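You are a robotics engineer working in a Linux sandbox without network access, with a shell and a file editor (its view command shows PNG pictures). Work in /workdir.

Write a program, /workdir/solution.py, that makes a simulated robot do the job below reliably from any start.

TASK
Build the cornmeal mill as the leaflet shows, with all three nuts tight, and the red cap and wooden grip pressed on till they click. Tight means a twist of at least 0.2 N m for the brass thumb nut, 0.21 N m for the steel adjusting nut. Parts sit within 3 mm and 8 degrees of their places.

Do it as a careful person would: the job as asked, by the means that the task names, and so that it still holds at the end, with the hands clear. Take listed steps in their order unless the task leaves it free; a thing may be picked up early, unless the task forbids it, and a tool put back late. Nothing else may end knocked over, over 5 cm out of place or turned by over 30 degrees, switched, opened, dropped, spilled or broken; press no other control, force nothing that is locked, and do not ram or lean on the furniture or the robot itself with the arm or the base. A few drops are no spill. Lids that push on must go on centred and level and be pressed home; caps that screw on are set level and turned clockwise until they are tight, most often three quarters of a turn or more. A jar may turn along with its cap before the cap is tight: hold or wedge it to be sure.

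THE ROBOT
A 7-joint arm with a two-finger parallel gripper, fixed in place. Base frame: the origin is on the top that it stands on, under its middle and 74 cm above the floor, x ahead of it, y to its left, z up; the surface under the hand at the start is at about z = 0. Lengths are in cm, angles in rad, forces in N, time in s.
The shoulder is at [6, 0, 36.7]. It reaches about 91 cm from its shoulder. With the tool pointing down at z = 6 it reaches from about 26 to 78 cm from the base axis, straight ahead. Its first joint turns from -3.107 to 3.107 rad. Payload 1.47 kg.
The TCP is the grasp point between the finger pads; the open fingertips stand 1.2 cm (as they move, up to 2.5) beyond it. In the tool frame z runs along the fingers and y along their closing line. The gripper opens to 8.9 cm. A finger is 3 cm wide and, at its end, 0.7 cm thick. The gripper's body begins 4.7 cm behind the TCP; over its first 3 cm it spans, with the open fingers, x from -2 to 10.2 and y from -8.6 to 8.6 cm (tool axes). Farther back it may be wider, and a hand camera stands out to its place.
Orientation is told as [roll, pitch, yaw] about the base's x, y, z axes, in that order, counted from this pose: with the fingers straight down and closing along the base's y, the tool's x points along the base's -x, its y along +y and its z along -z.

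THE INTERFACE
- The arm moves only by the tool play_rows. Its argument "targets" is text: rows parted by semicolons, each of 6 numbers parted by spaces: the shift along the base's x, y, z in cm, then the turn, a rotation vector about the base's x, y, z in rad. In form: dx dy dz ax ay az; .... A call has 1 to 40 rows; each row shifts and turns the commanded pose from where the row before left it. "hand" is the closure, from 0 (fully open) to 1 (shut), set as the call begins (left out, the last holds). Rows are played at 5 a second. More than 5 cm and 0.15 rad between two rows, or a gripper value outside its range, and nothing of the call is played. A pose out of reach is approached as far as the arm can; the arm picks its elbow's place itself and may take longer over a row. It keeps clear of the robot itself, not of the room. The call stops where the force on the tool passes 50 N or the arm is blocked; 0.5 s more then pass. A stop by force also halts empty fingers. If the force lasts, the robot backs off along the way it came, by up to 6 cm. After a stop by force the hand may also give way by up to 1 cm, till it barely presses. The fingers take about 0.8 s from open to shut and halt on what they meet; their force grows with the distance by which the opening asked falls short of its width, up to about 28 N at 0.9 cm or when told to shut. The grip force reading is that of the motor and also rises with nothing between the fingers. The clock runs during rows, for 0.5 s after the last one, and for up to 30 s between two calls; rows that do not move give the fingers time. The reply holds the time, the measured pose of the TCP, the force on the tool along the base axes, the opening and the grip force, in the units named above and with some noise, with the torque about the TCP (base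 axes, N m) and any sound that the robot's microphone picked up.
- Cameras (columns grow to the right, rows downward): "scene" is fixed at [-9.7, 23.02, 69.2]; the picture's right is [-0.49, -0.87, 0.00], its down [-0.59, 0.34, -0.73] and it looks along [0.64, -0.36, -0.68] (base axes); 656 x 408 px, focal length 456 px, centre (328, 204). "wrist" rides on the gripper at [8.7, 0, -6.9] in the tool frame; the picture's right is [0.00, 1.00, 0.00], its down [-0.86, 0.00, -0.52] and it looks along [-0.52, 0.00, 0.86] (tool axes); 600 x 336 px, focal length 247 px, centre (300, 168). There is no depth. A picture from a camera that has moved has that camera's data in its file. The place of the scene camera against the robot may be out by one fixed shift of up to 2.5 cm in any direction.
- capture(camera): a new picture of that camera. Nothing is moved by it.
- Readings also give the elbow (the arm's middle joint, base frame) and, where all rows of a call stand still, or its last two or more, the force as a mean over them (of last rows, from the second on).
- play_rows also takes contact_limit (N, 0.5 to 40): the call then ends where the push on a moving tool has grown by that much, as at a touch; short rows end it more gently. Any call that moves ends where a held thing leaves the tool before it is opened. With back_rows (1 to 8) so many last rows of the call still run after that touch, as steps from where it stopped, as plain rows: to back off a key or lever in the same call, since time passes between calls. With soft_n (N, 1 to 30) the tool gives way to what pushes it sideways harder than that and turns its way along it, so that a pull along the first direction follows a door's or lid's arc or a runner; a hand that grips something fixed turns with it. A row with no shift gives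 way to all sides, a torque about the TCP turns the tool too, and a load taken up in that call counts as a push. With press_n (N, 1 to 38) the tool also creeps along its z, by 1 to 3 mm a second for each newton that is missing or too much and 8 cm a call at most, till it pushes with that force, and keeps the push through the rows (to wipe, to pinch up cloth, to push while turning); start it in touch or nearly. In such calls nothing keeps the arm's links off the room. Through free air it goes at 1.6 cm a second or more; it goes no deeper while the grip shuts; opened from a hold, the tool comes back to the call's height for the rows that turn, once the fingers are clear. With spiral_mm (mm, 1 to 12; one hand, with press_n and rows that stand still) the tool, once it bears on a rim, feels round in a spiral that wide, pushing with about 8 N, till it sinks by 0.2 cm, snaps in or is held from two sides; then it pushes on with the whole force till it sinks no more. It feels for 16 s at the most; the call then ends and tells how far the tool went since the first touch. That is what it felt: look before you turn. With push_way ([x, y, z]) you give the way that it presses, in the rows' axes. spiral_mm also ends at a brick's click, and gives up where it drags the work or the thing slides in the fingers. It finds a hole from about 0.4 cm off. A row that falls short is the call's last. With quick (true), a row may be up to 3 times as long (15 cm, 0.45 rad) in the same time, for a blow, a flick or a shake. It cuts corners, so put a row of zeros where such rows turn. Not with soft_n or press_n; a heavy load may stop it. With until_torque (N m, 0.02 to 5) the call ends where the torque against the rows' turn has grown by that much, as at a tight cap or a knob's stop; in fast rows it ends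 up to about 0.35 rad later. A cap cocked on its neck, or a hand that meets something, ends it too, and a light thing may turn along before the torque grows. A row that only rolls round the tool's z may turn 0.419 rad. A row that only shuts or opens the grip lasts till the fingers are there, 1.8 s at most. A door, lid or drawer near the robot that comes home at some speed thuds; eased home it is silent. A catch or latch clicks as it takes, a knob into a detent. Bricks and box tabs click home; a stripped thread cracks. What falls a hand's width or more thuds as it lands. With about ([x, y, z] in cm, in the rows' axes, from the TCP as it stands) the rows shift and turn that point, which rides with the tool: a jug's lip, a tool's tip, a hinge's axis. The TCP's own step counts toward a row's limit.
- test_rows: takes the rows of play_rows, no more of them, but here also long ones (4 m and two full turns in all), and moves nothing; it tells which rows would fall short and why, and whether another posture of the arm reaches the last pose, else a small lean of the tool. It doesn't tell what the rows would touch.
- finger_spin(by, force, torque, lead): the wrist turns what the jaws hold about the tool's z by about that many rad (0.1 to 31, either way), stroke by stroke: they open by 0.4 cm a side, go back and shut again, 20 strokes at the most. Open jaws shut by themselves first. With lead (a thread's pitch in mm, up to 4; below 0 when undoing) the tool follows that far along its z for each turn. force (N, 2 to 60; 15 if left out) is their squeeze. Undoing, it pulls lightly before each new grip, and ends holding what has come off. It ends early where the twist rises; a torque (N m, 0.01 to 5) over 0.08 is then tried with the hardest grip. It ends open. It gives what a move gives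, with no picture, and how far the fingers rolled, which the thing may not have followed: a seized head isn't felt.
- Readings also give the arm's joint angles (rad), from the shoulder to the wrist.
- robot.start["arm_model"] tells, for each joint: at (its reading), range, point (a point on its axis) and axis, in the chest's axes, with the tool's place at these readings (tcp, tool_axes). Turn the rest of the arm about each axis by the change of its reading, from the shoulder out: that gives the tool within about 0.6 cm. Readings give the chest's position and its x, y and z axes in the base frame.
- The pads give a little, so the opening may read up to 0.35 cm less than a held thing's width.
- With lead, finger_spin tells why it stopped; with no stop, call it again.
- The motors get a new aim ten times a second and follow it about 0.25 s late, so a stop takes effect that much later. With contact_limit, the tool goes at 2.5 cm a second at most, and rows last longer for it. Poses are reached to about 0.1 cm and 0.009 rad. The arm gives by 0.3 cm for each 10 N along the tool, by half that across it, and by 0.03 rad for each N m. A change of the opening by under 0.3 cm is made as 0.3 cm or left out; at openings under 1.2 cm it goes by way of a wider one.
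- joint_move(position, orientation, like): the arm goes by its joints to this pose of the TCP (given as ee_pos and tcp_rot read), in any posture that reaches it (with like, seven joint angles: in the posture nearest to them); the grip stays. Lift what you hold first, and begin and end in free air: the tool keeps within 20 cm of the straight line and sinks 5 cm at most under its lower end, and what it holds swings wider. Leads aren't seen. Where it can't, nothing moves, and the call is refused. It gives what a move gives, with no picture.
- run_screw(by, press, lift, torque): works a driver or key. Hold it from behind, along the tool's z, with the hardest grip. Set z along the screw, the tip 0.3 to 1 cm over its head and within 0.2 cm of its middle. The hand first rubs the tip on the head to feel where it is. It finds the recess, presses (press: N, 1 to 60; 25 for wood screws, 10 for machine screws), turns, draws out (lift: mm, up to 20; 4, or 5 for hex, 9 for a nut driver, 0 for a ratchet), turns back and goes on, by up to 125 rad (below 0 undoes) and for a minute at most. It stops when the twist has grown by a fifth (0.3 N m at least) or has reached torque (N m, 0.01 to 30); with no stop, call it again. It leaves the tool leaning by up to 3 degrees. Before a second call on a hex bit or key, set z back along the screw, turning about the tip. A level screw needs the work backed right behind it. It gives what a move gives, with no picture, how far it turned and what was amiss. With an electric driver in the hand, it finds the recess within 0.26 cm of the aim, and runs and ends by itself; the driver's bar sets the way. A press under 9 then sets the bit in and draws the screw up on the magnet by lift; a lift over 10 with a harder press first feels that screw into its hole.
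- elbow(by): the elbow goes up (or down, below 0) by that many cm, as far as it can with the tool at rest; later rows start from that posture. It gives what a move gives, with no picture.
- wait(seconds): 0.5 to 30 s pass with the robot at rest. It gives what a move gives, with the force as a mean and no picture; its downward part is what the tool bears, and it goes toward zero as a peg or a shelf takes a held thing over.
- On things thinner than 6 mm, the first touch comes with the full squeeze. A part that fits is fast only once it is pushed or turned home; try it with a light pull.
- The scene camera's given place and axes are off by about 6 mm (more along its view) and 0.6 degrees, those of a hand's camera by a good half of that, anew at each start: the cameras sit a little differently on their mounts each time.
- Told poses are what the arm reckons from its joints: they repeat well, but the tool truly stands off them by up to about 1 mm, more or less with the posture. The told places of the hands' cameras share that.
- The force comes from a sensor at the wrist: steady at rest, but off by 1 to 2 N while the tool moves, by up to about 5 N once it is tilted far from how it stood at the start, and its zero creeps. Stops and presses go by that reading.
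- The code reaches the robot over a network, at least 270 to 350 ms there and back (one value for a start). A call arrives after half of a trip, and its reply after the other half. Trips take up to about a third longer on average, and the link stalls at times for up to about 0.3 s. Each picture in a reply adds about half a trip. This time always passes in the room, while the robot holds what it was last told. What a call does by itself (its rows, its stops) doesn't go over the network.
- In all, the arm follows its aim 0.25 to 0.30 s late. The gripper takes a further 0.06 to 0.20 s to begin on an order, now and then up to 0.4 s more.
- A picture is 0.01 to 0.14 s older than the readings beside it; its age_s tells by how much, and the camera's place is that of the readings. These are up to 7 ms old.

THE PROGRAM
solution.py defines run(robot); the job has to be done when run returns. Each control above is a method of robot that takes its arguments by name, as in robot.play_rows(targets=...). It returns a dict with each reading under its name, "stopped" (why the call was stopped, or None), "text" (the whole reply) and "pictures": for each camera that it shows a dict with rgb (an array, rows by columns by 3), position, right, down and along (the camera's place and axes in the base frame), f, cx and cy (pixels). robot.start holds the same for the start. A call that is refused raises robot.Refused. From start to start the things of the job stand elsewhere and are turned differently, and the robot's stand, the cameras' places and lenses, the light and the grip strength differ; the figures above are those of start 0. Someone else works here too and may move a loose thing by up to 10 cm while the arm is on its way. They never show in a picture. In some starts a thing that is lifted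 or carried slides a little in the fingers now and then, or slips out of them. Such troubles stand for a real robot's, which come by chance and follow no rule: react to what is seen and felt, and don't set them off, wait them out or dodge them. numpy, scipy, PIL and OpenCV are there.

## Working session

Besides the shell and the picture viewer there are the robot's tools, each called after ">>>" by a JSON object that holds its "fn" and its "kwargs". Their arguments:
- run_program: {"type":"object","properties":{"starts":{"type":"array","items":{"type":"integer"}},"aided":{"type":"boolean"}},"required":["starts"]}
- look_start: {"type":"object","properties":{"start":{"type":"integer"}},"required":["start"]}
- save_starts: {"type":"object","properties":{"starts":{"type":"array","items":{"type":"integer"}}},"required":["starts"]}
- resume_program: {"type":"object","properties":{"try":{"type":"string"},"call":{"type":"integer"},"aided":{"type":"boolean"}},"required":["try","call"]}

Start 0 reads:
time_s: 0.0
ee_pos: [46.63, 9.67, 33.52]
tcp_rot: [-0.002, 0.0, 0.0]
wrist_force: [0.0, 0.0, 0.0]
moment: [0.0, 0.0, 0.0]
opening: 8.88
finger_force: 0.1
joint angles: [1.627, -0.588, -1.183, 2.173, -0.571, 1.271, -2.442]
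elbow: [11.69, -14.31, 62.18]
chest position: [0.0, 0.0, 36.69]
chest axes: [[1.0, 0.0, 0.0], [0.0, 1.0, 0.0], [0.0, 0.0, 1.0]]
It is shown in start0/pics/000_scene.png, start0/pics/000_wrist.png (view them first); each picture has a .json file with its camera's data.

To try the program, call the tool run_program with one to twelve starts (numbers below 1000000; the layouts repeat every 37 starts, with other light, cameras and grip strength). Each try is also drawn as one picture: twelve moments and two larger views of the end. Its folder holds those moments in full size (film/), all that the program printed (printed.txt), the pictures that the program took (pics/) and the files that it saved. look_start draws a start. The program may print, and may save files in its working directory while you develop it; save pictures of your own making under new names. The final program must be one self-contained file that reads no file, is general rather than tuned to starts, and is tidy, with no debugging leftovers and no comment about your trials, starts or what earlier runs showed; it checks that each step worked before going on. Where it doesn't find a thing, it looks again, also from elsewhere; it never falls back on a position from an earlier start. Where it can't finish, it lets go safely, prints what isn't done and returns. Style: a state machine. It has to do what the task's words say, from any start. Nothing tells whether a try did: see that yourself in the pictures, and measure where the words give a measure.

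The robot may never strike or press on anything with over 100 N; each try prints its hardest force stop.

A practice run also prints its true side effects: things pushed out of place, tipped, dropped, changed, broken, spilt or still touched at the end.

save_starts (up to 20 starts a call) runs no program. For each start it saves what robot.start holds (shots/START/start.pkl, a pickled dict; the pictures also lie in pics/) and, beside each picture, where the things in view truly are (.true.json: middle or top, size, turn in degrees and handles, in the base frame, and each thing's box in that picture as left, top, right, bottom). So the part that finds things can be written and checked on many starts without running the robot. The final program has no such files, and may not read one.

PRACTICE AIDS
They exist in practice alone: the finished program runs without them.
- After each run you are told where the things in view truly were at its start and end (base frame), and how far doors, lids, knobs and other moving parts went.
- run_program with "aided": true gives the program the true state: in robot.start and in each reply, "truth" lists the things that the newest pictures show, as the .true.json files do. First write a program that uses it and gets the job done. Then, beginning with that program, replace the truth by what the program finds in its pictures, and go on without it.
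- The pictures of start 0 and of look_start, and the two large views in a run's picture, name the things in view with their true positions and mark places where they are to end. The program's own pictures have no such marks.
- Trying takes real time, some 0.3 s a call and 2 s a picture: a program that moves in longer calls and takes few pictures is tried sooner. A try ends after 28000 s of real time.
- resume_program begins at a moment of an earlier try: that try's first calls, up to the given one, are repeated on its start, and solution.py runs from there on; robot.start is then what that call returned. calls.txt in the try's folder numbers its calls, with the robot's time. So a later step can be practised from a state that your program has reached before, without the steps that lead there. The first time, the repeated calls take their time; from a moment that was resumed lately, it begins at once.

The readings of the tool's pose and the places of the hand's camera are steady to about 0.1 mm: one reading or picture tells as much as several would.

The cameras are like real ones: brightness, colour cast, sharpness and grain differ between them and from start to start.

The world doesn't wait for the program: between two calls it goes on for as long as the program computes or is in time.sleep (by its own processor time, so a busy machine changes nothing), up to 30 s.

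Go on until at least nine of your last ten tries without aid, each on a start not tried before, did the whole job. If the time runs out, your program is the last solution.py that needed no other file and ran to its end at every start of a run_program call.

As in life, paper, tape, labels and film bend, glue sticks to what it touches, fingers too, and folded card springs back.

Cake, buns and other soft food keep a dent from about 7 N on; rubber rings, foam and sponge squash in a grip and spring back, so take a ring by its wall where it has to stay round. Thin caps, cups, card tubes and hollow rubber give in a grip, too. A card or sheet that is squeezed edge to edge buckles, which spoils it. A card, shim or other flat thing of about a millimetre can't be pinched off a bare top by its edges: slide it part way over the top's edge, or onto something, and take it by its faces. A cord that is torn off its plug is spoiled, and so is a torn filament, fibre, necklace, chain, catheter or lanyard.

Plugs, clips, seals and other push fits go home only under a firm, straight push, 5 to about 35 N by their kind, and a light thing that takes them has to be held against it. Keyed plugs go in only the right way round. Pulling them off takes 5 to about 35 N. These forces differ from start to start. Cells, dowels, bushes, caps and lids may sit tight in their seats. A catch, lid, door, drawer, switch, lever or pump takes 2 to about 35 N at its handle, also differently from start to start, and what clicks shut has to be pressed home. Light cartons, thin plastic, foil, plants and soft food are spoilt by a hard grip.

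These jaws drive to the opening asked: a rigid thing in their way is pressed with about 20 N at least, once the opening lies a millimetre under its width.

```bash
cd /workdir && ls -laR . | head -50 && cat start0/pics/*.json; nproc; free -g; python3 -V; pip list 2>/dev/null
```

```text
.:
total 16
drwxr-xr-x  4 agent agent 4096 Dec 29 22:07 .
drwxr-xr-x 22 root  root  4096 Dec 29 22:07 ..
drwxr-xr-x  2 agent agent 4096 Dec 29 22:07 pics
drwxr-xr-x  3 agent agent 4096 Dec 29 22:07 start0

./pics:
total 8
drwxr-xr-x 2 agent agent 4096 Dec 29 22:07 .
drwxr-xr-x 4 agent agent 4096 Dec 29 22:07 ..

./start0:
total 12
drwxr-xr-x 3 agent agent 4096 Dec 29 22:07 .
drwxr-xr-x 4 agent agent 4096 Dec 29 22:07 ..
drwxr-xr-x 2 agent agent 4096 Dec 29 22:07 pics

./start0/pics:
total 768
drwxr-xr-x 2 agent agent   4096 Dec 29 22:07 .
drwxr-xr-x 3 agent agent   4096 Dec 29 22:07 ..
-rw-r--r-- 1 agent agent    192 Jan  1  1970 000_scene.json
-rw-r--r-- 1 agent agent 430125 Jan  1  1970 000_scene.png
-rw-r--r-- 1 agent agent    193 Jan  1  1970 000_wrist.json
-rw-r--r-- 1 agent agent 333332 Jan  1  1970 000_wrist.png
{"position": [-9.7, 23.02, 69.2], "right": [-0.4931, -0.87, 0.0], "down": [-0.5924, 0.3357, -0.7324], "along": [0.6372, -0.3611, -0.6809], "f": 455.7, "cx": 328.0, "cy": 204.0, "age_s": 0.095}{"position": [37.95, 9.68, 40.47], "right": [-0.0016, 1.0, -0.0016], "down": [0.8564, 0.0022, 0.5163], "along": [0.5163, -0.0006, -0.8564], "f": 247.0, "cx": 300.0, "cy": 168.0, "age_s": 0.043}2
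               total        used        free      shared  buff/cache   available
Mem:               3           0           3           0           0           3
Swap:              0           0           0
Python 3.13.15
```

View /workdir/start0/pics/000_scene.png

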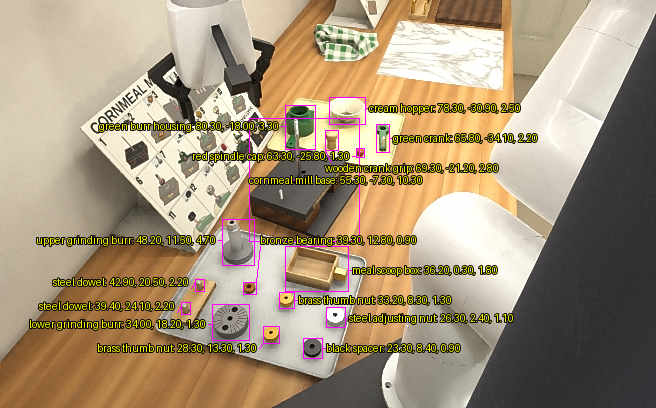

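View /workdir/start0/pics/000_wrist.png

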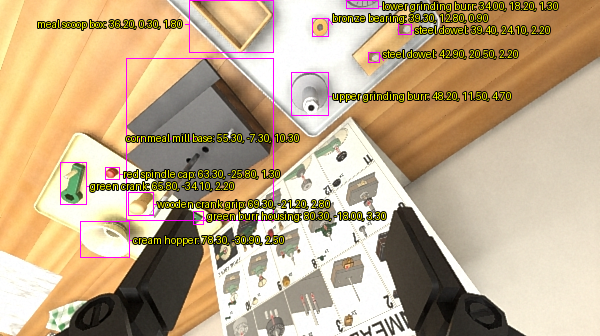

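>>> {"fn": "save_starts", "kwargs": {"starts": [0,1,2,3,4,5,6,7,8,9,10,11,12,13,14,15,16,17,18,19]}}

```text
shots/0: start.pkl, pics/000_scene.true.json, pics/000_wrist.true.json
shots/1: start.pkl, pics/000_scene.true.json, pics/000_wrist.true.json
shots/2: start.pkl, pics/000_scene.true.json, pics/000_wrist.true.json
start 3: the simulator could not run this start; take another
shots/4: start.pkl, pics/000_scene.true.json, pics/000_wrist.true.json
shots/5: start.pkl, pics/000_scene.true.json, pics/000_wrist.true.json
shots/6: start.pkl, pics/000_scene.true.json, pics/000_wrist.true.json
shots/7: start.pkl, pics/000_scene.true.json, pics/000_wrist.true.json
shots/8: start.pkl, pics/000_scene.true.json, pics/000_wrist.true.json
shots/9: start.pkl, pics/000_scene.true.json, pics/000_wrist.true.json
start 10: the simulator could not run this start; take another
shots/11: start.pkl, pics/000_scene.true.json, pics/000_wrist.true.json
shots/12: start.pkl, pics/000_scene.true.json, pics/000_wrist.true.json
shots/13: start.pkl, pics/000_scene.true.json, pics/000_wrist.true.json
shots/14: start.pkl, pics/000_scene.true.json, pics/000_wrist.true.json
shots/15: start.pkl, pics/000_scene.true.json, pics/000_wrist.true.json
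shots/16: start.pkl, pics/000_scene.true.json, pics/000_wrist.true.json
shots/17: start.pkl, pics/000_scene.true.json, pics/000_wrist.true.json
shots/18: start.pkl, pics/000_scene.true.json, pics/000_wrist.true.json
shots/19: start.pkl, pics/000_scene.true.json, pics/000_wrist.true.json
```

```bash
cd /workdir && ls -R shots | head -30; cat shots/0/pics/*.true.json; python3 -c "
import pickle
d=pickle.load(open('shots/0/start.pkl','rb'))
for k,v in d.items():
    if k!='pictures': print(k,':',v)
for k,v in d['pictures'].items(): print(k,{a:(b if a!='rgb' else b.shape) for a,b in v.items()})
"; python3 -c "
import cv2,scipy,numpy,PIL;print(cv2.__version__,scipy.__version__,numpy.__version__,PIL.__version__)"; python3 -c "help('modules')" 2>/dev/null | tr -s ' \n' ' ' | head -c 5000; which gcc g++ cc
```

```text
shots:
0
1
11
12
13
14
15
16
17
18
19
2
4
5
6
7
8
9

shots/0:
pics
start.pkl

shots/0/pics:
000_scene.json
000_scene.png
000_scene.true.json
000_wrist.json
000_wrist.png
{"time_s": 0.0, "things": [{"name": "cornmeal mill base", "centre": [55.3, -7.3, 10.3], "size": [19.0, 16.5, 20.5], "yaw": -55.0, "tilt": 0, "foot_top_z": [0.0, 20.5], "box": [249, 118, 359, 241]}, {"name": "meal scoop box", "centre": [36.2, 0.3, 1.8], "size": [6.6, 10.8, 2.8], "yaw": -46.0, "tilt": 0, "foot_top_z": [0.4, 3.2], "box": [285, 246, 348, 291]}, {"name": "steel dowel", "centre": [39.4, 24.1, 2.2], "size": [1.0, 1.0, 3.0], "yaw": -46.0, "tilt": 0, "foot_top_z": [0.7, 3.7], "box": [181, 302, 190, 314]}, {"name": "steel dowel", "centre": [42.9, 20.5, 2.2], "size": [1.0, 1.0, 3.0], "yaw": -46.0, "tilt": 0, "foot_top_z": [0.7, 3.7], "box": [195, 279, 204, 291]}, {"name": "lower grinding burr", "centre": [34.0, 18.2, 1.3], "size": [5.7, 5.7, 1.8], "yaw": -46.0, "tilt": 0, "foot_top_z": [0.4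, 2.2], "box": [212, 304, 249, 340]}, {"name": "bronze bearing", "centre": [39.3, 12.8, 0.9], "size": [2.2, 2.2, 0.9], "yaw": -46.0, "tilt": 0, "foot_top_z": [0.4, 1.3], "box": [243, 282, 256, 294]}, {"name": "upper grinding burr", "centre": [48.2, 11.5, 4.7], "size": [5.8, 5.8, 8.6], "yaw": -46.0, "tilt": 0, "foot_top_z": [0.4, 9.1], "box": [222, 219, 254, 265]}, {"name": "green burr housing", "centre": [80.3, -18.0, 3.3], "size": [17.6, 7.5, 5.8], "yaw": -45.0, "tilt": 0, "foot_top_z": [0.4, 6.2], "box": [285, 105, 315, 149]}, {"name": "cream hopper", "centre": [78.3, -30.9, 2.5], "size": [9.4, 9.4, 4.2], "yaw": -45.0, "tilt": 0, "foot_top_z": [0.4, 4.6], "box": [329, 97, 365, 124]}, {"name": "green crank", "centre": [65.8, -34.1, 2.2], "size": [10.2, 3.6, 3.6], "yaw": 146.0, "tilt": 0, "foot_top_z": [0.4, 4.0], "box": [376, 124, 389, 152]}, {"name": "black spacer", "centre": [23.3, 8.4, 0.9], "size": [3.0, 3.0, 0.9], "yaw": -46.0, "tilt": 0, "foot_top_z": [0.4, 1.3], "box": [303, 338, 322, 358]}, {"name": "brass thumb nut", "centre": [28.3, 13.3, 1.3], "size": [2.6, 2.6, 1.8], "yaw": -46.0, "tilt": 0, "foot_top_z": [0.4, 2.2], "box": [263, 326, 279, 343]}, {"name": "brass thumb nut", "centre": [33.2, 8.3, 1.3], "size": [2.6, 2.6, 1.8], "yaw": -46.0, "tilt": 0, "foot_top_z": [0.4, 2.2], "box": [279, 292, 294, 308]}, {"name": "steel adjusting nut", "centre": [26.3, 2.4, 1.1], "size": [3.2, 3.2, 1.4], "yaw": 155.0, "tilt": 0, "foot_top_z": [0.4, 1.8], "box": [326, 307, 345, 327]}, {"name": "red spindle cap", "centre": [63.3, -25.8, 1.3], "size": [1.8, 1.8, 1.7], "yaw": -45.0, "tilt": 0, "foot_top_z": [0.4, 2.1], "box": [356, 148, 364, 157]}, {"name": "wooden crank grip", "centre": [69.3, -21.2, 2.8], "size": [3.0, 3.0, 4.8], "yaw": -45.0, "tilt": 0, "foot_top_z": [0.4, 5.2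], "box": [325, 130, 338, 150]}]}{"time_s": 0.0, "things": [{"name": "cornmeal mill base", "centre": [55.3, -7.3, 10.3], "size": [19.0, 16.5, 20.5], "yaw": -55.0, "tilt": 0, "foot_top_z": [0.0, 20.5], "box": [126, 58, 273, 220]}, {"name": "meal scoop box", "centre": [36.2, 0.3, 1.8], "size": [6.6, 10.8, 2.8], "yaw": -46.0, "tilt": 0, "foot_top_z": [0.4, 3.2], "box": [189, 0, 273, 52]}, {"name": "steel dowel", "centre": [39.4, 24.1, 2.2], "size": [1.0, 1.0, 3.0], "yaw": -46.0, "tilt": 0, "foot_top_z": [0.7, 3.7], "box": [398, 24, 411, 34]}, {"name": "steel dowel", "centre": [42.9, 20.5, 2.2], "size": [1.0, 1.0, 3.0], "yaw": -46.0, "tilt": 0, "foot_top_z": [0.7, 3.7], "box": [368, 52, 379, 62]}, {"name": "lower grinding burr", "centre": [34.0, 18.2, 1.3], "size": [5.7, 5.7, 1.8], "yaw": -46.0, "tilt": 0, "foot_top_z": [0.4, 2.2], "box": [346, 0, 378, 8]}, {"name": "bronze bearing", "centre": [39.3, 12.8, 0.9], "size": [2.2, 2.2, 0.9], "yaw": -46.0, "tilt": 0, "foot_top_z": [0.4, 1.3], "box": [312, 18, 328, 36]}, {"name": "upper grinding burr", "centre": [48.2, 11.5, 4.7], "size": [5.8, 5.8, 8.6], "yaw": -46.0, "tilt": 0, "foot_top_z": [0.4, 9.1], "box": [291, 72, 328, 115]}, {"name": "green burr housing", "centre": [80.3, -18.0, 3.3], "size": [17.6, 7.5, 5.8], "yaw": -45.0, "tilt": 0, "foot_top_z": [0.4, 6.2], "box": [193, 211, 203, 224]}, {"name": "cream hopper", "centre": [78.3, -30.9, 2.5], "size": [9.4, 9.4, 4.2], "yaw": -45.0, "tilt": 0, "foot_top_z": [0.4, 4.6], "box": [80, 221, 129, 257]}, {"name": "green crank", "centre": [65.8, -34.1, 2.2], "size": [10.2, 3.6, 3.6], "yaw": 146.0, "tilt": 0, "foot_top_z": [0.4, 4.0], "box": [60, 162, 86, 204]}, {"name": "black spacer", "centre": [23.3, 8.4, 0.9], "size": [3.0, 3.0, 0.9], "yaw": -46.0, "tilt": 0, "foot_top_z": [0.4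, 1.3]}, {"name": "brass thumb nut", "centre": [28.3, 13.3, 1.3], "size": [2.6, 2.6, 1.8], "yaw": -46.0, "tilt": 0, "foot_top_z": [0.4, 2.2]}, {"name": "brass thumb nut", "centre": [33.2, 8.3, 1.3], "size": [2.6, 2.6, 1.8], "yaw": -46.0, "tilt": 0, "foot_top_z": [0.4, 2.2]}, {"name": "steel adjusting nut", "centre": [26.3, 2.4, 1.1], "size": [3.2, 3.2, 1.4], "yaw": 155.0, "tilt": 0, "foot_top_z": [0.4, 1.8]}, {"name": "red spindle cap", "centre": [63.3, -25.8, 1.3], "size": [1.8, 1.8, 1.7], "yaw": -45.0, "tilt": 0, "foot_top_z": [0.4, 2.1], "box": [105, 167, 119, 179]}, {"name": "wooden crank grip", "centre": [69.3, -21.2, 2.8], "size": [3.0, 3.0, 4.8], "yaw": -45.0, "tilt": 0, "foot_top_z": [0.4, 5.2], "box": [128, 192, 153, 215]}]}stopped : None
text : time_s: 0.0
ee_pos: [46.63, 9.67, 33.52]
tcp_rot: [-0.002, 0.0, 0.0]
wrist_force: [0.0, 0.0, 0.0]
moment: [0.0, 0.0, 0.0]
opening: 8.88
finger_force: 0.1
joint angles: [1.627, -0.588, -1.183, 2.173, -0.571, 1.271, -2.442]
elbow: [11.69, -14.31, 62.18]
chest position: [0.0, 0.0, 36.69]
chest axes: [[1.0, 0.0, 0.0], [0.0, 1.0, 0.0], [0.0, 0.0, 1.0]]
time_s : 0.0
ee_pos : [46.63, 9.67, 33.52]
tcp_rot : [-0.002, 0.0, 0.0]
wrist_force : [0.0, 0.0, 0.0]
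moment : [0.0, 0.0, 0.0]
opening : 8.88
finger_force : 0.1
joint angles : [1.627, -0.588, -1.183, 2.173, -0.571, 1.271, -2.442]
elbow : [11.69, -14.31, 62.18]
chest position : [0.0, 0.0, 36.69]
chest axes : [[1.0, 0.0, 0.0], [0.0, 1.0, 0.0], [0.0, 0.0, 1.0]]
arm_model : {'at': [1.62734, -0.5887, -1.18386, 2.17206, -0.57002, 1.2706, -2.44154], 'range': [[-3.05433, 3.05433], [-2.02458, 2.05949], [-3.05433, 3.05433], [-0.05236, 3.15905], [-3.05433, 3.05433], [-1.65806, 3.10669], [-3.05433, 3.05433]], 'point': [[6.0, 0.0, 0.0], [6.0, 0.0, 0.0], [6.92, -16.24, 24.37], [11.68, -14.32, 25.47], [40.86, 4.81, 21.51], [40.86, 4.81, 21.51], [46.66, 9.69, 11.79]], 'axis': [[0.0, 0.0, 1.0], [-0.9984, -0.0566, 0.0], [0.0314, -0.5544, 0.8317], [-0.4204, 0.7476, 0.5142], [0.73, 0.6152, -0.2977], [-0.6447, 0.7644, -0.0011], [-0.0008, -0.0021, -1.0]], 'slides': [False, False, False, False, False, False, False], 'tcp': [46.65, 9.66, -3.18], 'tool_axes': [[-1.0, -0.0006, 0.0008], [-0.0006, 1.0, -0.0021], [-0.0008, -0.0021, -1.0]]}
scene {'position': array([-9.7 , 23.02, 69.2 ]), 'right': array([-0.4931, -0.87  ,  0.    ]), 'down': array([-0.5924,  0.3357, -0.7324]), 'along': array([ 0.6372, -0.3611, -0.6809]), 'f': 455.7, 'cx': 328.0, 'cy': 204.0, 'age_s': 0.095, 'rgb': (408, 656, 3)}
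wrist {'position': array([37.95,  9.68, 40.47]), 'right': array([-0.0016,  1.    , -0.0016]), 'down': array([0.8564, 0.0022, 0.5163]), 'along': array([ 5.163e-01, -6.000e-04, -8.564e-01]), 'f': 247.0, 'cx': 300.0, 'cy': 168.0, 'age_s': 0.043, 'rgb': (336, 600, 3)}
4.12.0 1.16.1 2.3.5 12.3.0
 Please wait a moment while I gather a list of all available modules... OpenGL _stat fcntl readline PIL _statistics filecmp reprlib __future__ _string fileinput resource __hello__ _strptime fnmatch rlcompleter __phello__ _struct fractions robot_link _abc _suggestions fsspec runpy _aix_support _symtable ftplib sched _android_support _sysconfig functools scipy _apple_support _sysconfigdata__linux_x86_64-linux-gnu gc secrets _ast _testbuffer genericpath select _asyncio _testcapi getopt selectors _bisect _testclinic getpass shelve _blake2 _testclinic_limited gettext shlex _bz2 _testexternalinspection glfw shutil _codecs _testimportmultiple glob signal _codecs_cn _testinternalcapi graphlib site _codecs_hk _testlimitedcapi grp smtplib _codecs_iso2022 _testmultiphase gzip socket _codecs_jp _testsinglephase hashlib socketserver _codecs_kr _thread heapq sqlite3 _codecs_tw _threading_local hmac sre_compile _collections _tokenize html sre_constants _collections_abc _tracemalloc http sre_parse _colorize _typing idlelib ssl _compat_pickle _uuid imaplib stat _compression _warnings importlib statistics _contextvars _weakref importlib_resources string _csv _weakrefset inspect stringprep _ctypes _xxtestfuzz io struct _ctypes_test _zoneinfo ipaddress subprocess _curses abc itertools symtable _curses_panel absl json sys _datetime antigravity keyword sysconfig _dbm argparse linecache syslog _decimal array locale tabnanny _elementtree ast logging tarfile _functools asyncio lzma tempfile _gdbm atexit mailbox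 termios _hashlib base64 marshal test _heapq bdb math textwrap _imp binascii mimetypes this _interpchannels bisect mmap threading _interpqueues builtins modulefinder time _interpreters bz2 mujoco timeit _io cProfile multiprocessing tkinter _ios_support calendar netrc token _json cmath ntpath tokenize _locale cmd nturl2path tomllib _lsprof code numbers trace _lzma codecs numpy traceback _markupbase codeop opcode tracemalloc _md5 collections operator tty _multibytecodec colorsys optparse turtle _multiprocessing compileall os turtledemo _opcode concurrent pathlib types _opcode_metadata configparser pdb typing _operator contextlib pickle typing_extensions _osx_support contextvars pickletools unicodedata _pickle copy pkgutil unittest _posixshmem copyreg platform urllib _posixsubprocess csv plistlib uuid _py_abc ctypes poplib venv _pydatetime curses posix warnings _pydecimal cv2 posixpath wave _pyio dataclasses pprint weakref _pylong datetime profile webbrowser _pyrepl dbm pstats wsgiref _queue decimal pty xml _random difflib pwd xmlrpc _sha1 dis py_compile xxlimited _sha2 doctest pyclbr xxlimited_35 _sha3 email pydoc xxsubtype _signal encodings pydoc_data zipapp _sitebuiltins ensurepip pyexpat zipfile _socket enum queue zipimport _sqlite3 errno quopri zipp _sre etils random zlib _ssl faulthandler re zoneinfo Enter any module name to get more help. Or, type "modules spam" to search for modules whose name or summary contain the string "spam". which: no gcc in (/usr/local/sbin:/usr/local/bin:/usr/sbin:/usr/bin:/sbin:/bin)
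which: no g++ in (/usr/local/sbin:/usr/local/bin:/usr/sbin:/usr/bin:/sbin:/bin)
which: no cc in (/usr/local/sbin:/usr/local/bin:/usr/sbin:/usr/bin:/sbin:/bin)
```

```bash
cd /workdir && mkdir -p v && python3 -c "
import cv2,numpy as np
ims=[cv2.imread(f'shots/{s}/pics/000_scene.png') for s in [0,1,2,4,5,6]]
cv2.imwrite('v/a.png',np.vstack([np.hstack(ims[i:i+2]) for i in (0,2,4)]))
im=cv2.imread('shots/0/pics/000_scene.png')
cv2.imwrite('v/b.png',cv2.resize(im[20:400,60:420],None,fx=3,fy=3,interpolation=cv2.INTER_CUBIC))
"; python3 -c "
import json,glob,pickle
for s in [0,1,2,4,5,6,7,8,9,11,12,13,14,15,16,17,18,19]:
    d=pickle.load(open(f'shots/{s}/start.pkl','rb'))
    t=json.load(open(f'shots/{s}/pics/000_scene.true.json'))
    print(s,d['ee_pos'],d['tcp_rot'],d['pictures']['scene']['position'],d['pictures']['scene']['f'],d['pictures']['wrist']['f'],len(t['things']))
    print('   ',' | '.join(f\"{x['name'].split()[-2][:3]}{x['name'].split()[-1][:4]} {x['centre'][0]:.0f},{x['centre'][1]:.0f},{x['yaw']:.0f}\" for x in t['things']))
"
```

```text
0 [46.63, 9.67, 33.52] [-0.002, 0.0, 0.0] [-9.7  23.02 69.2 ] 455.7 247.0 16
    milbase 55,-7,-55 | scobox 36,0,-46 | stedowe 39,24,-46 | stedowe 43,20,-46 | griburr 34,18,-46 | brobear 39,13,-46 | griburr 48,12,-46 | burhous 80,-18,-45 | crehopp 78,-31,-45 | grecran 66,-34,146 | blaspac 23,8,-46 | thunut 28,13,-46 | thunut 33,8,-46 | adjnut 26,2,155 | spicap 63,-26,-45 | cragrip 69,-21,-45
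1 [7.12, 37.22, 33.96] [0.002, 0.0, 0.0] [106.88 -16.43  61.8 ] 506.0 247.0 16
    milbase 43,30,2 | scobox 26,27,0 | stedowe 11,46,0 | stedowe 16,46,0 | griburr 12,38,0 | brobear 19,38,0 | griburr 26,43,0 | burhous 70,44,0 | crehopp 77,34,0 | grecran 74,23,0 | blaspac 21,6,-34 | thunut 11,30,0 | thunut 18,30,0 | adjnut 18,23,0 | spicap 63,26,0 | cragrip 64,34,0
2 [42.39, 32.49, 37.27] [0.0, 0.0, 0.0] [ 36.07 -15.42 104.47] 541.5 247.0 16
    milbase 48,28,101 | scobox 31,22,0 | stedowe 16,40,0 | stedowe 21,40,0 | griburr 16,32,0 | brobear 24,32,0 | griburr 31,38,0 | burhous 74,39,0 | crehopp 82,28,0 | grecran 73,2,152 | blaspac 16,18,0 | thunut 16,25,0 | thunut 23,25,0 | adjnut 23,18,0 | spicap 68,22,0 | cragrip 69,29,0
4 [18.09, 34.8, 26.54] [0.0, 0.0, -0.002] [127.79 -21.48 107.04] 560.5 247.0 16
    milbase 50,31,-113 | scobox 31,27,0 | stedowe 16,46,0 | stedowe 21,46,0 | griburr 16,38,0 | brobear 24,38,0 | griburr 31,43,0 | burhous 75,44,0 | crehopp 82,33,0 | grecran 79,12,-178 | blaspac 24,12,-171 | thunut 16,30,0 | thunut 23,30,0 | adjnut 23,23,0 | spicap 68,26,0 | cragrip 69,34,0
5 [45.99, 5.17, 29.36] [0.0, 0.0, 0.0] [103.97 -15.31  75.93] 486.8 247.0 15
    milbase 48,34,0 | scobox 31,27,0 | stedowe 21,46,0 | griburr 16,38,0 | brobear 24,38,0 | griburr 31,43,0 | burhous 76,43,-6 | crehopp 83,32,-6 | grecran 79,22,-180 | blaspac 21,24,-12 | thunut 16,30,0 | thunut 23,30,0 | adjnut 26,14,33 | spicap 68,26,-6 | cragrip 70,33,-6
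6 [40.62, 13.9, 29.38] [0.0, 0.0, 0.0] [ 85.25 -79.8   61.08] 497.7 247.0 16
    milbase 55,-7,-44 | scobox 36,0,-47 | stedowe 40,24,-47 | stedowe 43,20,-47 | griburr 34,18,-47 | brobear 40,13,-47 | griburr 48,11,-47 | burhous 80,-18,-45 | crehopp 78,-31,-45 | grecran 68,-36,-45 | blaspac 22,-5,135 | thunut 29,13,-47 | thunut 33,8,-47 | adjnut 28,4,-47 | spicap 63,-26,-45 | cragrip 69,-21,-45
7 [45.52, -8.3, 33.43] [0.0, 0.0, 0.002] [ 67.57 -79.07  90.07] 487.3 247.0 16
    milbase 58,-11,-39 | scobox 37,-6,-45 | stedowe 40,17,-45 | stedowe 44,14,-45 | griburr 35,11,-45 | brobear 40,6,-45 | griburr 49,5,-45 | burhous 80,-25,-45 | crehopp 78,-38,-45 | grecran 53,-52,-1 | blaspac 23,-13,-117 | thunut 29,6,-45 | thunut 34,1,-45 | adjnut 27,-3,106 | spicap 63,-33,-45 | cragrip 69,-28,-45
8 [26.09, 42.9, 28.69] [0.0, 0.0, 0.0] [118.92  -6.97  72.  ] 536.3 247.0 16
    milbase 50,29,6 | scobox 31,22,0 | stedowe 16,40,0 | stedowe 21,40,0 | griburr 16,32,0 | brobear 24,32,0 | griburr 31,38,0 | burhous 74,39,0 | crehopp 82,28,0 | grecran 74,6,-54 | blaspac 25,8,89 | thunut 16,25,0 | thunut 23,25,0 | adjnut 22,17,127 | spicap 68,22,0 | cragrip 69,29,0
9 [44.78, 14.8, 31.96] [-0.002, 0.0, 0.0] [113.69 -28.9   61.7 ] 506.7 247.0 16
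    milbase 51,32,-8 | scobox 31,27,0 | stedowe 21,46,0 | griburr 16,38,0 | brobear 24,38,0 | griburr 31,43,0 | burhous 74,44,0 | crehopp 82,34,0 | grecran 80,10,-54 | blaspac 16,23,0 | thunut 16,30,0 | thunut 23,30,0 | adjnut 24,21,-79 | spicap 68,26,0 | cragrip 69,34,0 | enatray 24,34,0
11 [14.69, 36.32, 32.73] [0.0, 0.0, -0.002] [108.54 -21.1   76.08] 479.8 247.0 16
    milbase 50,30,14 | scobox 31,27,0 | stedowe 16,46,0 | stedowe 21,46,0 | griburr 16,38,0 | brobear 24,38,0 | griburr 31,43,0 | burhous 74,44,0 | crehopp 82,34,0 | grecran 74,8,-30 | blaspac 16,23,0 | thunut 16,30,0 | thunut 23,30,0 | adjnut 26,7,23 | spicap 68,26,0 | cragrip 69,34,0
12 [43.98, 30.31, 28.73] [0.002, 0.0, -0.003] [ 74.56 -73.86  86.04] 473.2 247.0 16
    milbase 56,-7,-35 | scobox 36,0,-45 | stedowe 39,24,-45 | stedowe 43,21,-45 | griburr 34,18,-45 | brobear 39,13,-45 | griburr 48,12,-45 | burhous 80,-18,-45 | crehopp 78,-31,-45 | grecran 58,-43,-94 | blaspac 19,-2,158 | thunut 28,13,-45 | thunut 33,8,-45 | adjnut 28,3,-45 | spicap 63,-26,-45 | cragrip 69,-21,-45
13 [38.11, 8.99, 36.07] [0.0, 0.0, 0.0] [ 60.88 -81.22  72.83] 535.7 247.0 16
    milbase 49,-8,27 | scobox 33,4,-35 | stedowe 32,28,-35 | stedowe 36,25,-35 | griburr 27,21,-35 | brobear 34,17,-35 | griburr 42,17,-35 | burhous 77,-14,-45 | crehopp 75,-27,-45 | grecran 56,-36,179 | blaspac 19,9,-35 | thunut 23,15,-35 | thunut 28,11,-35 | adjnut 24,5,-35 | spicap 60,-22,-45 | cragrip 66,-18,-45
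14 [46.22, 2.69, 28.26] [0.0, 0.0, 0.0] [ 77.25 -83.41  62.73] 536.5 247.0 16
    milbase 55,-8,-124 | scobox 37,1,-45 | stedowe 40,24,-45 | stedowe 44,21,-45 | griburr 35,18,-45 | brobear 40,13,-45 | griburr 49,12,-45 | burhous 80,-18,-45 | crehopp 78,-31,-45 | grecran 68,-36,138 | blaspac 17,-2,87 | thunut 29,13,-45 | thunut 34,8,-45 | adjnut 29,4,-45 | spicap 63,-26,-45 | cragrip 69,-21,-45
15 [46.11, -26.97, 26.85] [0.0, 0.0, 0.0] [ 47.22 -93.82  65.96] 546.4 247.0 16
    milbase 57,-7,-155 | scobox 37,-0,-44 | stedowe 40,24,-44 | griburr 35,18,-44 | brobear 40,12,-44 | griburr 49,11,-44 | burhous 82,-20,-48 | crehopp 79,-33,-48 | grecran 63,-42,-25 | blaspac 24,7,-44 | thunut 29,12,-44 | thunut 34,8,-44 | adjnut 29,2,-44 | spicap 64,-27,-48 | cragrip 70,-23,-48 | enatray 75,-28,-48
16 [45.44, 28.09, 28.29] [0.001, 0.0, 0.0] [104.71 -31.45  62.61] 560.5 247.0 16
    milbase 49,30,75 | scobox 31,22,0 | stedowe 16,40,0 | stedowe 21,40,0 | griburr 16,32,0 | brobear 24,32,0 | griburr 31,38,0 | burhous 74,39,0 | crehopp 82,28,0 | grecran 79,18,0 | blaspac 16,18,0 | thunut 16,25,0 | thunut 23,25,0 | adjnut 26,6,44 | spicap 68,22,0 | cragrip 69,29,0
17 [42.0, 33.02, 35.0] [0.0, -0.001, 0.0] [ 63.72 -97.5  109.44] 560.5 247.0 16
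    milbase 48,-1,-153 | scobox 30,8,-45 | stedowe 33,32,-45 | stedowe 36,28,-45 | griburr 28,26,-45 | brobear 33,20,-45 | griburr 42,19,-45 | burhous 73,-11,-45 | crehopp 71,-24,-45 | grecran 60,-43,-23 | blaspac 17,16,-45 | thunut 22,20,-45 | thunut 27,16,-45 | adjnut 22,11,-45 | spicap 56,-19,-45 | cragrip 62,-14,-45
18 [46.3, -1.29, 30.96] [0.0, 0.0, 0.0] [99.18 -8.6  82.9 ] 460.7 247.0 15
    milbase 45,34,166 | scobox 25,26,-2 | stedowe 16,45,-2 | griburr 11,37,-2 | brobear 18,37,-2 | griburr 26,42,-2 | burhous 70,44,0 | crehopp 77,34,0 | grecran 69,14,130 | blaspac 15,20,-25 | thunut 10,30,-2 | thunut 17,30,-2 | adjnut 21,13,153 | spicap 63,26,0 | cragrip 64,34,0
19 [28.98, 38.16, 30.21] [0.0, 0.0, -0.002] [115.81 -17.78  60.54] 558.4 247.0 16
    milbase 49,28,1 | scobox 31,22,0 | stedowe 16,40,0 | stedowe 21,40,0 | griburr 16,32,0 | brobear 24,32,0 | griburr 31,38,0 | burhous 74,39,0 | crehopp 82,28,0 | grecran 76,18,-169 | blaspac 24,19,21 | thunut 16,25,0 | thunut 23,25,0 | adjnut 22,8,-155 | spicap 68,22,0 | cragrip 69,29,0
```

View /workdir/v/a.png

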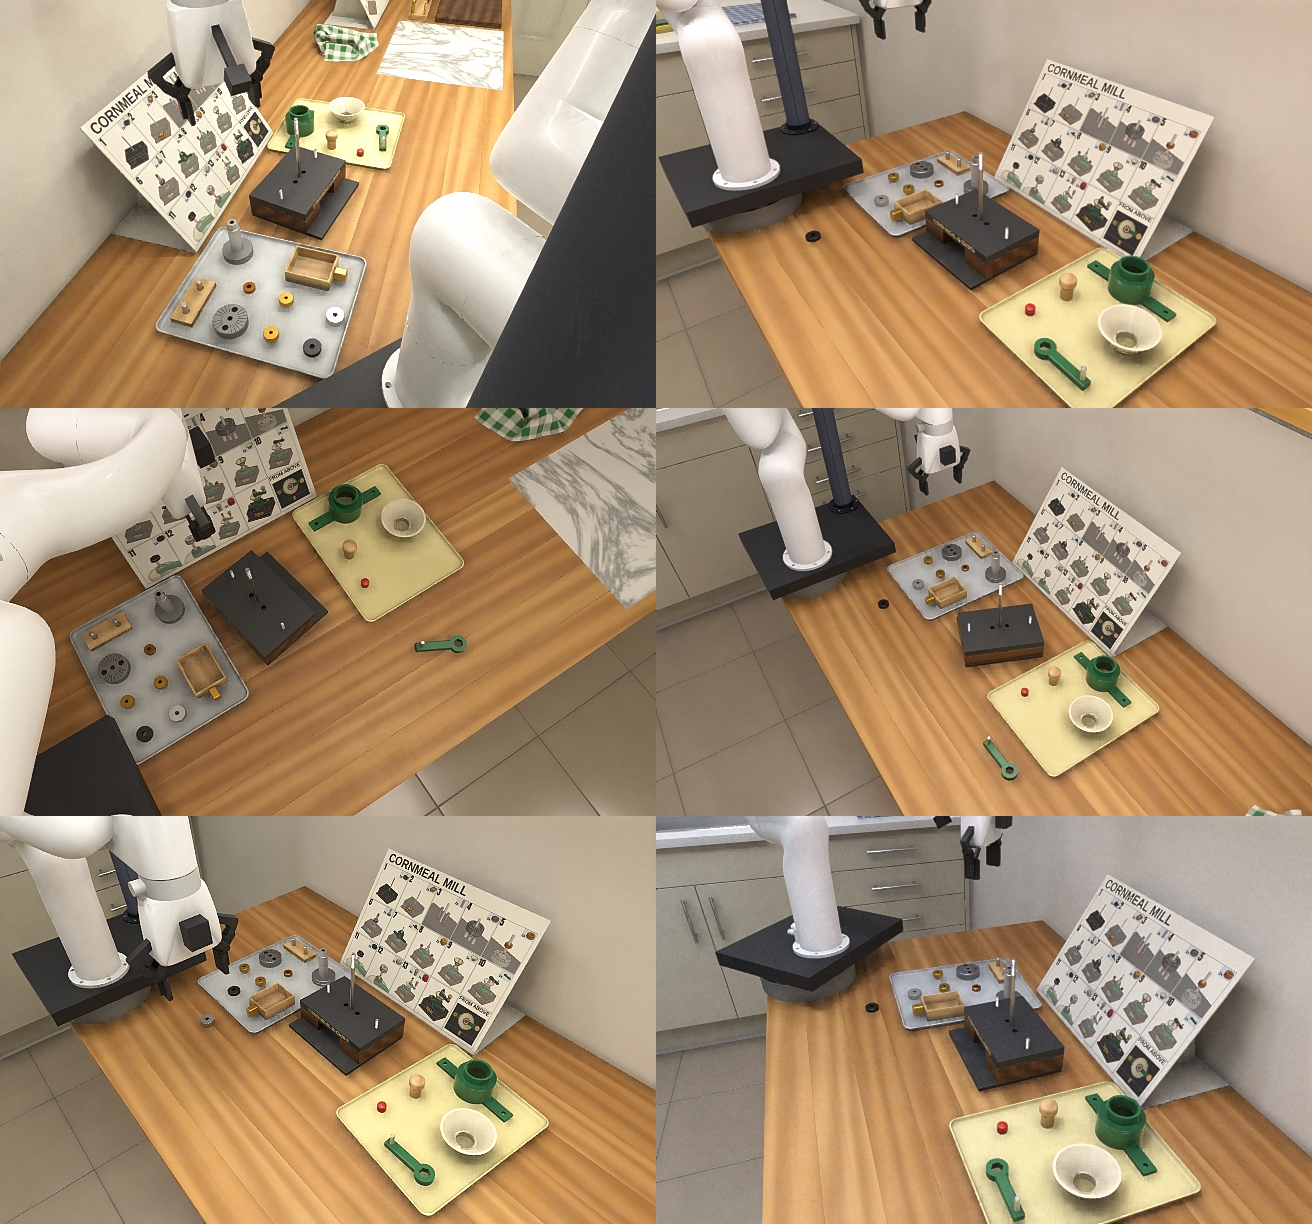

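View /workdir/v/b.png

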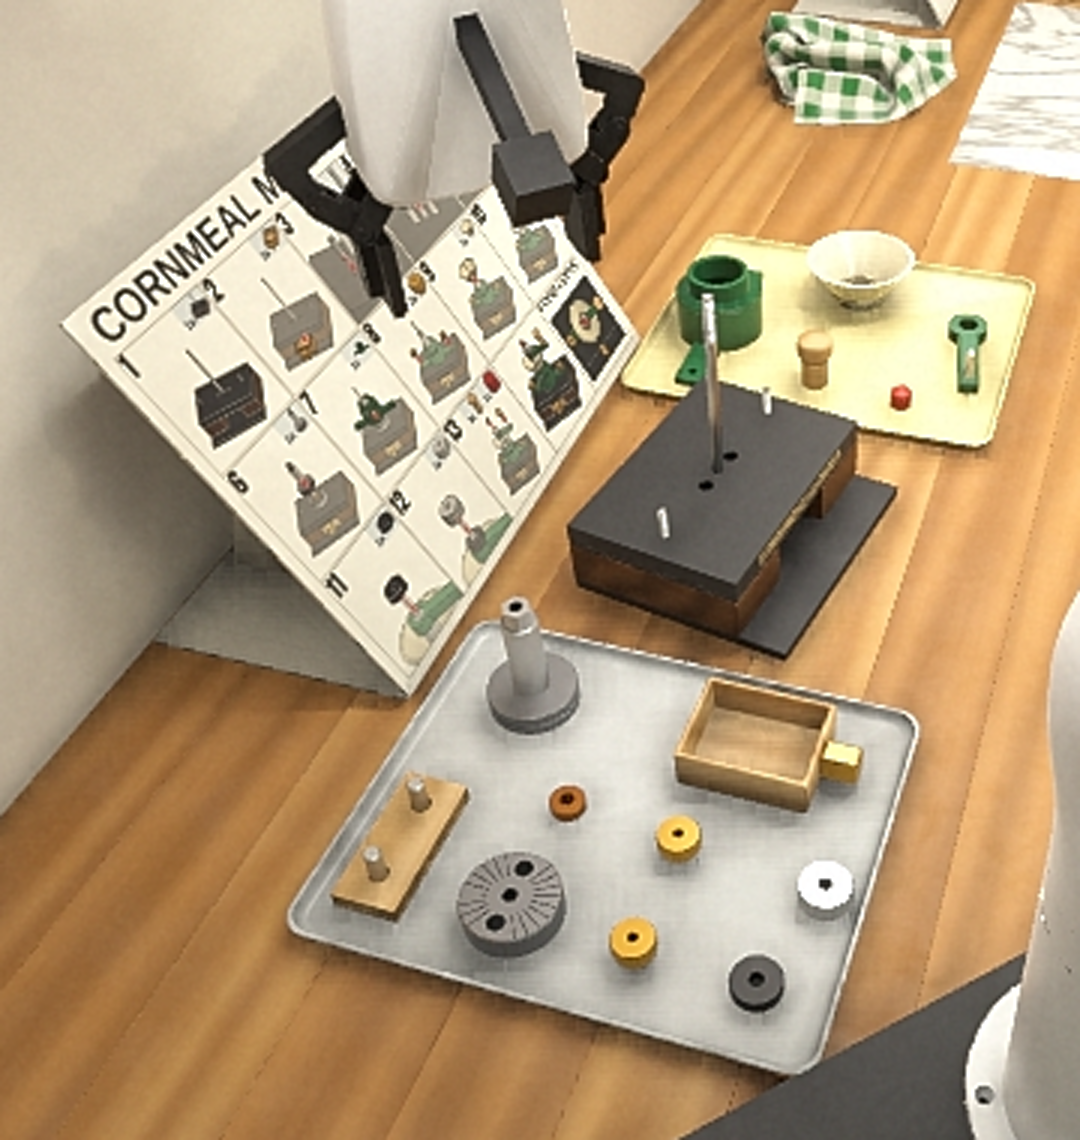

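>>> {"fn": "look_start", "kwargs": {"start": 2}}

```text
time_s: 0.0
ee_pos: [42.39, 32.49, 37.27]
tcp_rot: [0.0, 0.0, 0.0]
wrist_force: [0.0, 0.0, 0.0]
moment: [0.0, 0.0, 0.0]
opening: 8.89
finger_force: 0.2
joint angles: [0.602, 0.035, 0.129, 1.869, -0.005, 1.237, -2.409]
elbow: [10.78, 4.11, 65.79]
chest position: [0.01, 0.0, 36.69]
chest axes: [[1.0, -0.0004, 0.0], [0.0004, 1.0, 0.0], [0.0, 0.0, 1.0]]
pictures: runs/002_start2/pics/000_scene.png, runs/002_start2/pics/000_wrist.png
```

View /workdir/runs/002_start2/pics/000_scene.png

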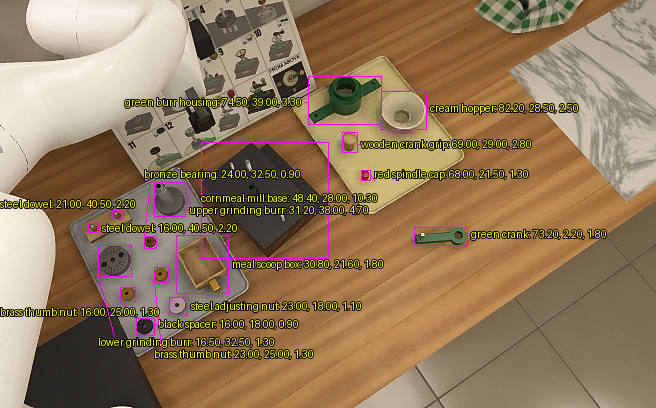

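```bash
cd /workdir && cat > xlib.py <<'E'
import numpy as np, math, json
from scipy.spatial.transform import Rotation as Rot
R0=np.diag([-1.,1.,-1.])
CAM=np.array([8.7,0,-6.9])
def Rrpy(r,p,y): return Rot.from_euler('xyz',[r,p,y]).as_matrix()@R0
def rpy(R): return Rot.from_matrix(R@R0).as_euler('xyz')
class A:
    def __init__(s,robot):
        s.r=robot; s.last=robot.start; s.n=0
    def up(s,x):
        s.last=x; return x
    @property
    def p(s): return np.array(s.last['ee_pos'],float)
    @property
    def R(s): return Rrpy(*s.last['tcp_rot'])
    def rows(s,p,R,step=4.5,ang=0.14):
        d=np.array(p,float)-s.p; w=Rot.from_matrix(R@s.R.T).as_rotvec()
        n=max(1,int(math.ceil(max(np.linalg.norm(d)/step,np.linalg.norm(w)/ang))))
        return ';'.join(' '.join('%.5f'%v for v in np.r_[d,w]/n) for _ in range(n))
    def go(s,p,R=None,step=4.5,**k):
        R=s.R if R is None else R
        x=s.up(s.r.play_rows(targets=s.rows(p,R,step),**k))
        print('go',np.round(p,2),np.round(rpy(R),3),'->',x['ee_pos'],x['tcp_rot'],x['stopped'],x['wrist_force'],x['joint angles'],list(x.get('pictures',{})),x['time_s'])
        return x
    def cap(s,cam='wrist'):
        x=s.r.capture(camera=cam); return x['pictures'][cam]
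E
cat > x1.py <<'E'
def run(robot):
    a=A(robot)
    o=np.array([55.8,16.1,0]); e=np.array([.707,-.707,0]); u=np.array([.354,.354,.866]); n=np.array([-.612,-.612,.5])
    first=True
    for h,tilt,dist in ((22,0.45,16.5),(13,0.2,17),(5,0.0,19)):
        R=Rrpy(0,-tilt,np.pi/4)
        along=R@np.array([-.52,0,.86])
        ss=(4.5,13,21.5,30,38.5)
        for s_ in (ss if h!=13 else ss[::-1]):
            P=o+e*s_+u*h
            p=P-along*dist-R@CAM
            if h==5: p[2]=max(p[2],13)
            if h==5 and 8<s_<25:
                p+=-along*4
            x=a.go(p,R)
            if first: print(x['text']); first=False
            a.cap()
    a.go(a.p+[-5,-5,18],Rrpy(0,0,0))
    a.cap('scene')
E
cat xlib.py x1.py > solution.py
```

```text
(no output)
```

>>> {"fn": "run_program", "kwargs": {"starts": [0], "aided": true}}

```text
start 0: the program ran to its end; ended at 29 s after 32 calls; force stops 0; side effects: none; picture: runs/003_start0/film.png
truly, at the start (base frame, cm): cornmeal mill base middle [55.3, -7.3, 10.3], turned -55.0 degrees; meal scoop box middle [36.2, 0.3, 1.8], turned -46.0 degrees; steel dowel middle [39.4, 24.1, 2.2], turned -46.0 degrees; steel dowel middle [42.9, 20.5, 2.2], turned -46.0 degrees; lower grinding burr middle [34.0, 18.2, 1.3], turned -46.0 degrees; bronze bearing middle [39.3, 12.8, 0.9], turned -46.0 degrees; upper grinding burr middle [48.2, 11.5, 4.7], turned -46.0 degrees; green burr housing middle [80.3, -18.0, 3.3], turned -45.0 degrees; cream hopper middle [78.3, -30.9, 2.5], turned -45.0 degrees; green crank middle [65.8, -34.1, 2.2], turned 146.0 degrees; black spacer middle [23.3, 8.4, 0.9], turned -46.0 degrees; brass thumb nut middle [28.3, 13.3, 1.3], turned -46.0 degrees; brass thumb nut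 middle [33.2, 8.3, 1.3], turned -46.0 degrees; steel adjusting nut middle [26.3, 2.4, 1.1], turned 155.0 degrees; red spindle cap middle [63.3, -25.8, 1.3], turned -45.0 degrees; wooden crank grip middle [69.3, -21.2, 2.8], turned -45.0 degrees
truly, at the end (base frame, cm): cornmeal mill base middle [55.3, -7.3, 10.3], turned -55.0 degrees; meal scoop box middle [36.2, 0.3, 1.8], turned -46.0 degrees; steel dowel middle [39.4, 24.1, 2.2], turned -46.0 degrees; steel dowel middle [42.9, 20.5, 2.2], turned -46.0 degrees; lower grinding burr middle [34.0, 18.2, 1.3], turned -46.0 degrees; bronze bearing middle [39.3, 12.8, 0.9], turned -46.0 degrees; upper grinding burr middle [48.2, 11.5, 4.7], turned -46.0 degrees; green burr housing middle [80.3, -18.0, 3.3], turned -45.0 degrees; cream hopper middle [78.3, -30.9, 2.5], turned -45.0 degrees; green crank middle [65.8, -34.1, 2.2], turned 146.0 degrees; black spacer middle [23.3, 8.4, 0.9], turned -46.0 degrees; brass thumb nut middle [28.3, 13.3, 1.3], turned -46.0 degrees; brass thumb nut middle [33.2, 8.3, 1.3], turned -46.0 degrees; steel adjusting nut middle [26.3, 2.4, 1.1], turned 155.0 degrees; red spindle cap middle [63.3, -25.8, 1.3], turned -45.0 degrees; wooden crank grip middle [69.3, -21.2, 2.8], turned -45.0 degrees
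1, 0.1, -0.1] [2.264, -1.491, -1.44, 1.717, -1.511, 1.239, -3.06] [] 4.6
go [76.62  6.52 25.67] [ 0.    -0.45   0.785] -> [69.08, 13.87, 25.62] [-0.003, -0.452, 0.773] None [0.1, -0.1, -0.1] [2.272, -1.552, -1.391, 1.714, -1.564, 1.295, -3.061] [] 6.9
go [82.63  0.51 25.67] [ 0.    -0.45   0.785] -> [69.13, 13.7, 25.55] [-0.002, -0.452, 0.773] None [-0.1, 0.0, 0.1] [2.276, -1.576, -1.374, 1.712, -1.585, 1.318, -3.063] [] 8.4
go [88.64 -5.5  25.67] [ 0.    -0.45   0.785] -> [69.25, 13.58, 25.53] [-0.003, -0.45, 0.764] None [0.3, -0.2, 0.0] [2.271, -1.538, -1.403, 1.71, -1.555, 1.285, -3.056] [] 9.9
go [86.44 -7.7  18.8 ] [ 0.    -0.2    0.785] -> [69.3, 13.45, 25.53] [-0.002, -0.45, 0.764] None [-0.1, 0.1, 0.0] [2.276, -1.581, -1.368, 1.709, -1.592, 1.323, -3.06] [] 11.4
go [80.43 -1.69 18.8 ] [ 0.    -0.2    0.785] -> [69.34, 13.33, 25.43] [-0.003, -0.45, 0.764] None [0.0, 0.0, -0.1] [2.274, -1.581, -1.37, 1.709, -1.592, 1.321, -3.063] [] 12.9
go [74.42  4.32 18.8 ] [ 0.    -0.2    0.785] -> [69.44, 13.14, 25.33] [-0.004, -0.449, 0.756] None [0.0, 0.1, 0.0] [2.265, -1.536, -1.41, 1.705, -1.553, 1.278, -3.058] [] 14.4
go [68.41 10.33 18.8 ] [ 0.    -0.2    0.785] -> [69.38, 13.03, 25.08] [0.003, -0.438, 0.754] None [0.2, -0.2, -0.1] [2.276, -1.581, -1.375, 1.698, -1.587, 1.328, -3.061] [] 15.9
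go [62.4  16.34 18.8 ] [ 0.    -0.2    0.785] -> [62.36, 16.33, 18.81] [-0.006, -0.199, 0.789] None [0.2, 0.1, -0.5] [2.325, -1.539, -1.473, 1.81, -1.562, 1.464, -2.932] [] 17.8
go [59.92 13.85 13.77] [0.    0.    0.785] -> [60.02, 13.86, 13.76] [0.003, 0.002, 0.782] None [0.2, 0.0, 0.1] [2.363, -1.532, -1.557, 1.763, -1.527, 1.58, -2.937] [] 19.5
go [64.46  6.37 17.21] [0.    0.    0.785] -> [62.92, 8.66, 16.0] [0.0, 0.0, 0.78] None [-0.1, 0.1, 0.0] [2.32, -1.531, -1.506, 1.677, -1.522, 1.63, -3.063] [] 21.4
go [70.47  0.36 17.21] [0.    0.    0.785] -> [62.99, 8.59, 16.03] [0.0, 0.0, 0.78] None [-0.2, -0.1, -0.1] [2.325, -1.581, -1.461, 1.676, -1.571, 1.681, -3.065] [] 22.8
go [77.95 -4.17 13.77] [0.    0.    0.785] -> [63.02, 8.45, 16.04] [0.0, 0.0, 0.77] None [-0.2, 0.1, -0.1] [2.321, -1.58, -1.463, 1.674, -1.569, 1.679, -3.058] [] 24.3
go [ 83.96 -10.18  13.77] [0.    0.    0.785] -> [63.1, 8.42, 16.04] [0.0, 0.0, 0.772] None [-0.3, 0.0, 0.0] [2.323, -1.58, -1.463, 1.67, -1.569, 1.679, -3.061] [] 25.8
go [58.1   3.42 34.04] [0. 0. 0.] -> [58.1, 3.48, 34.03] [-0.005, 0.0, -0.003] None [-0.1, -0.1, 0.0] [2.185, -1.346, -1.187, 1.691, -1.288, 1.918, -2.311] [] 28.3
```

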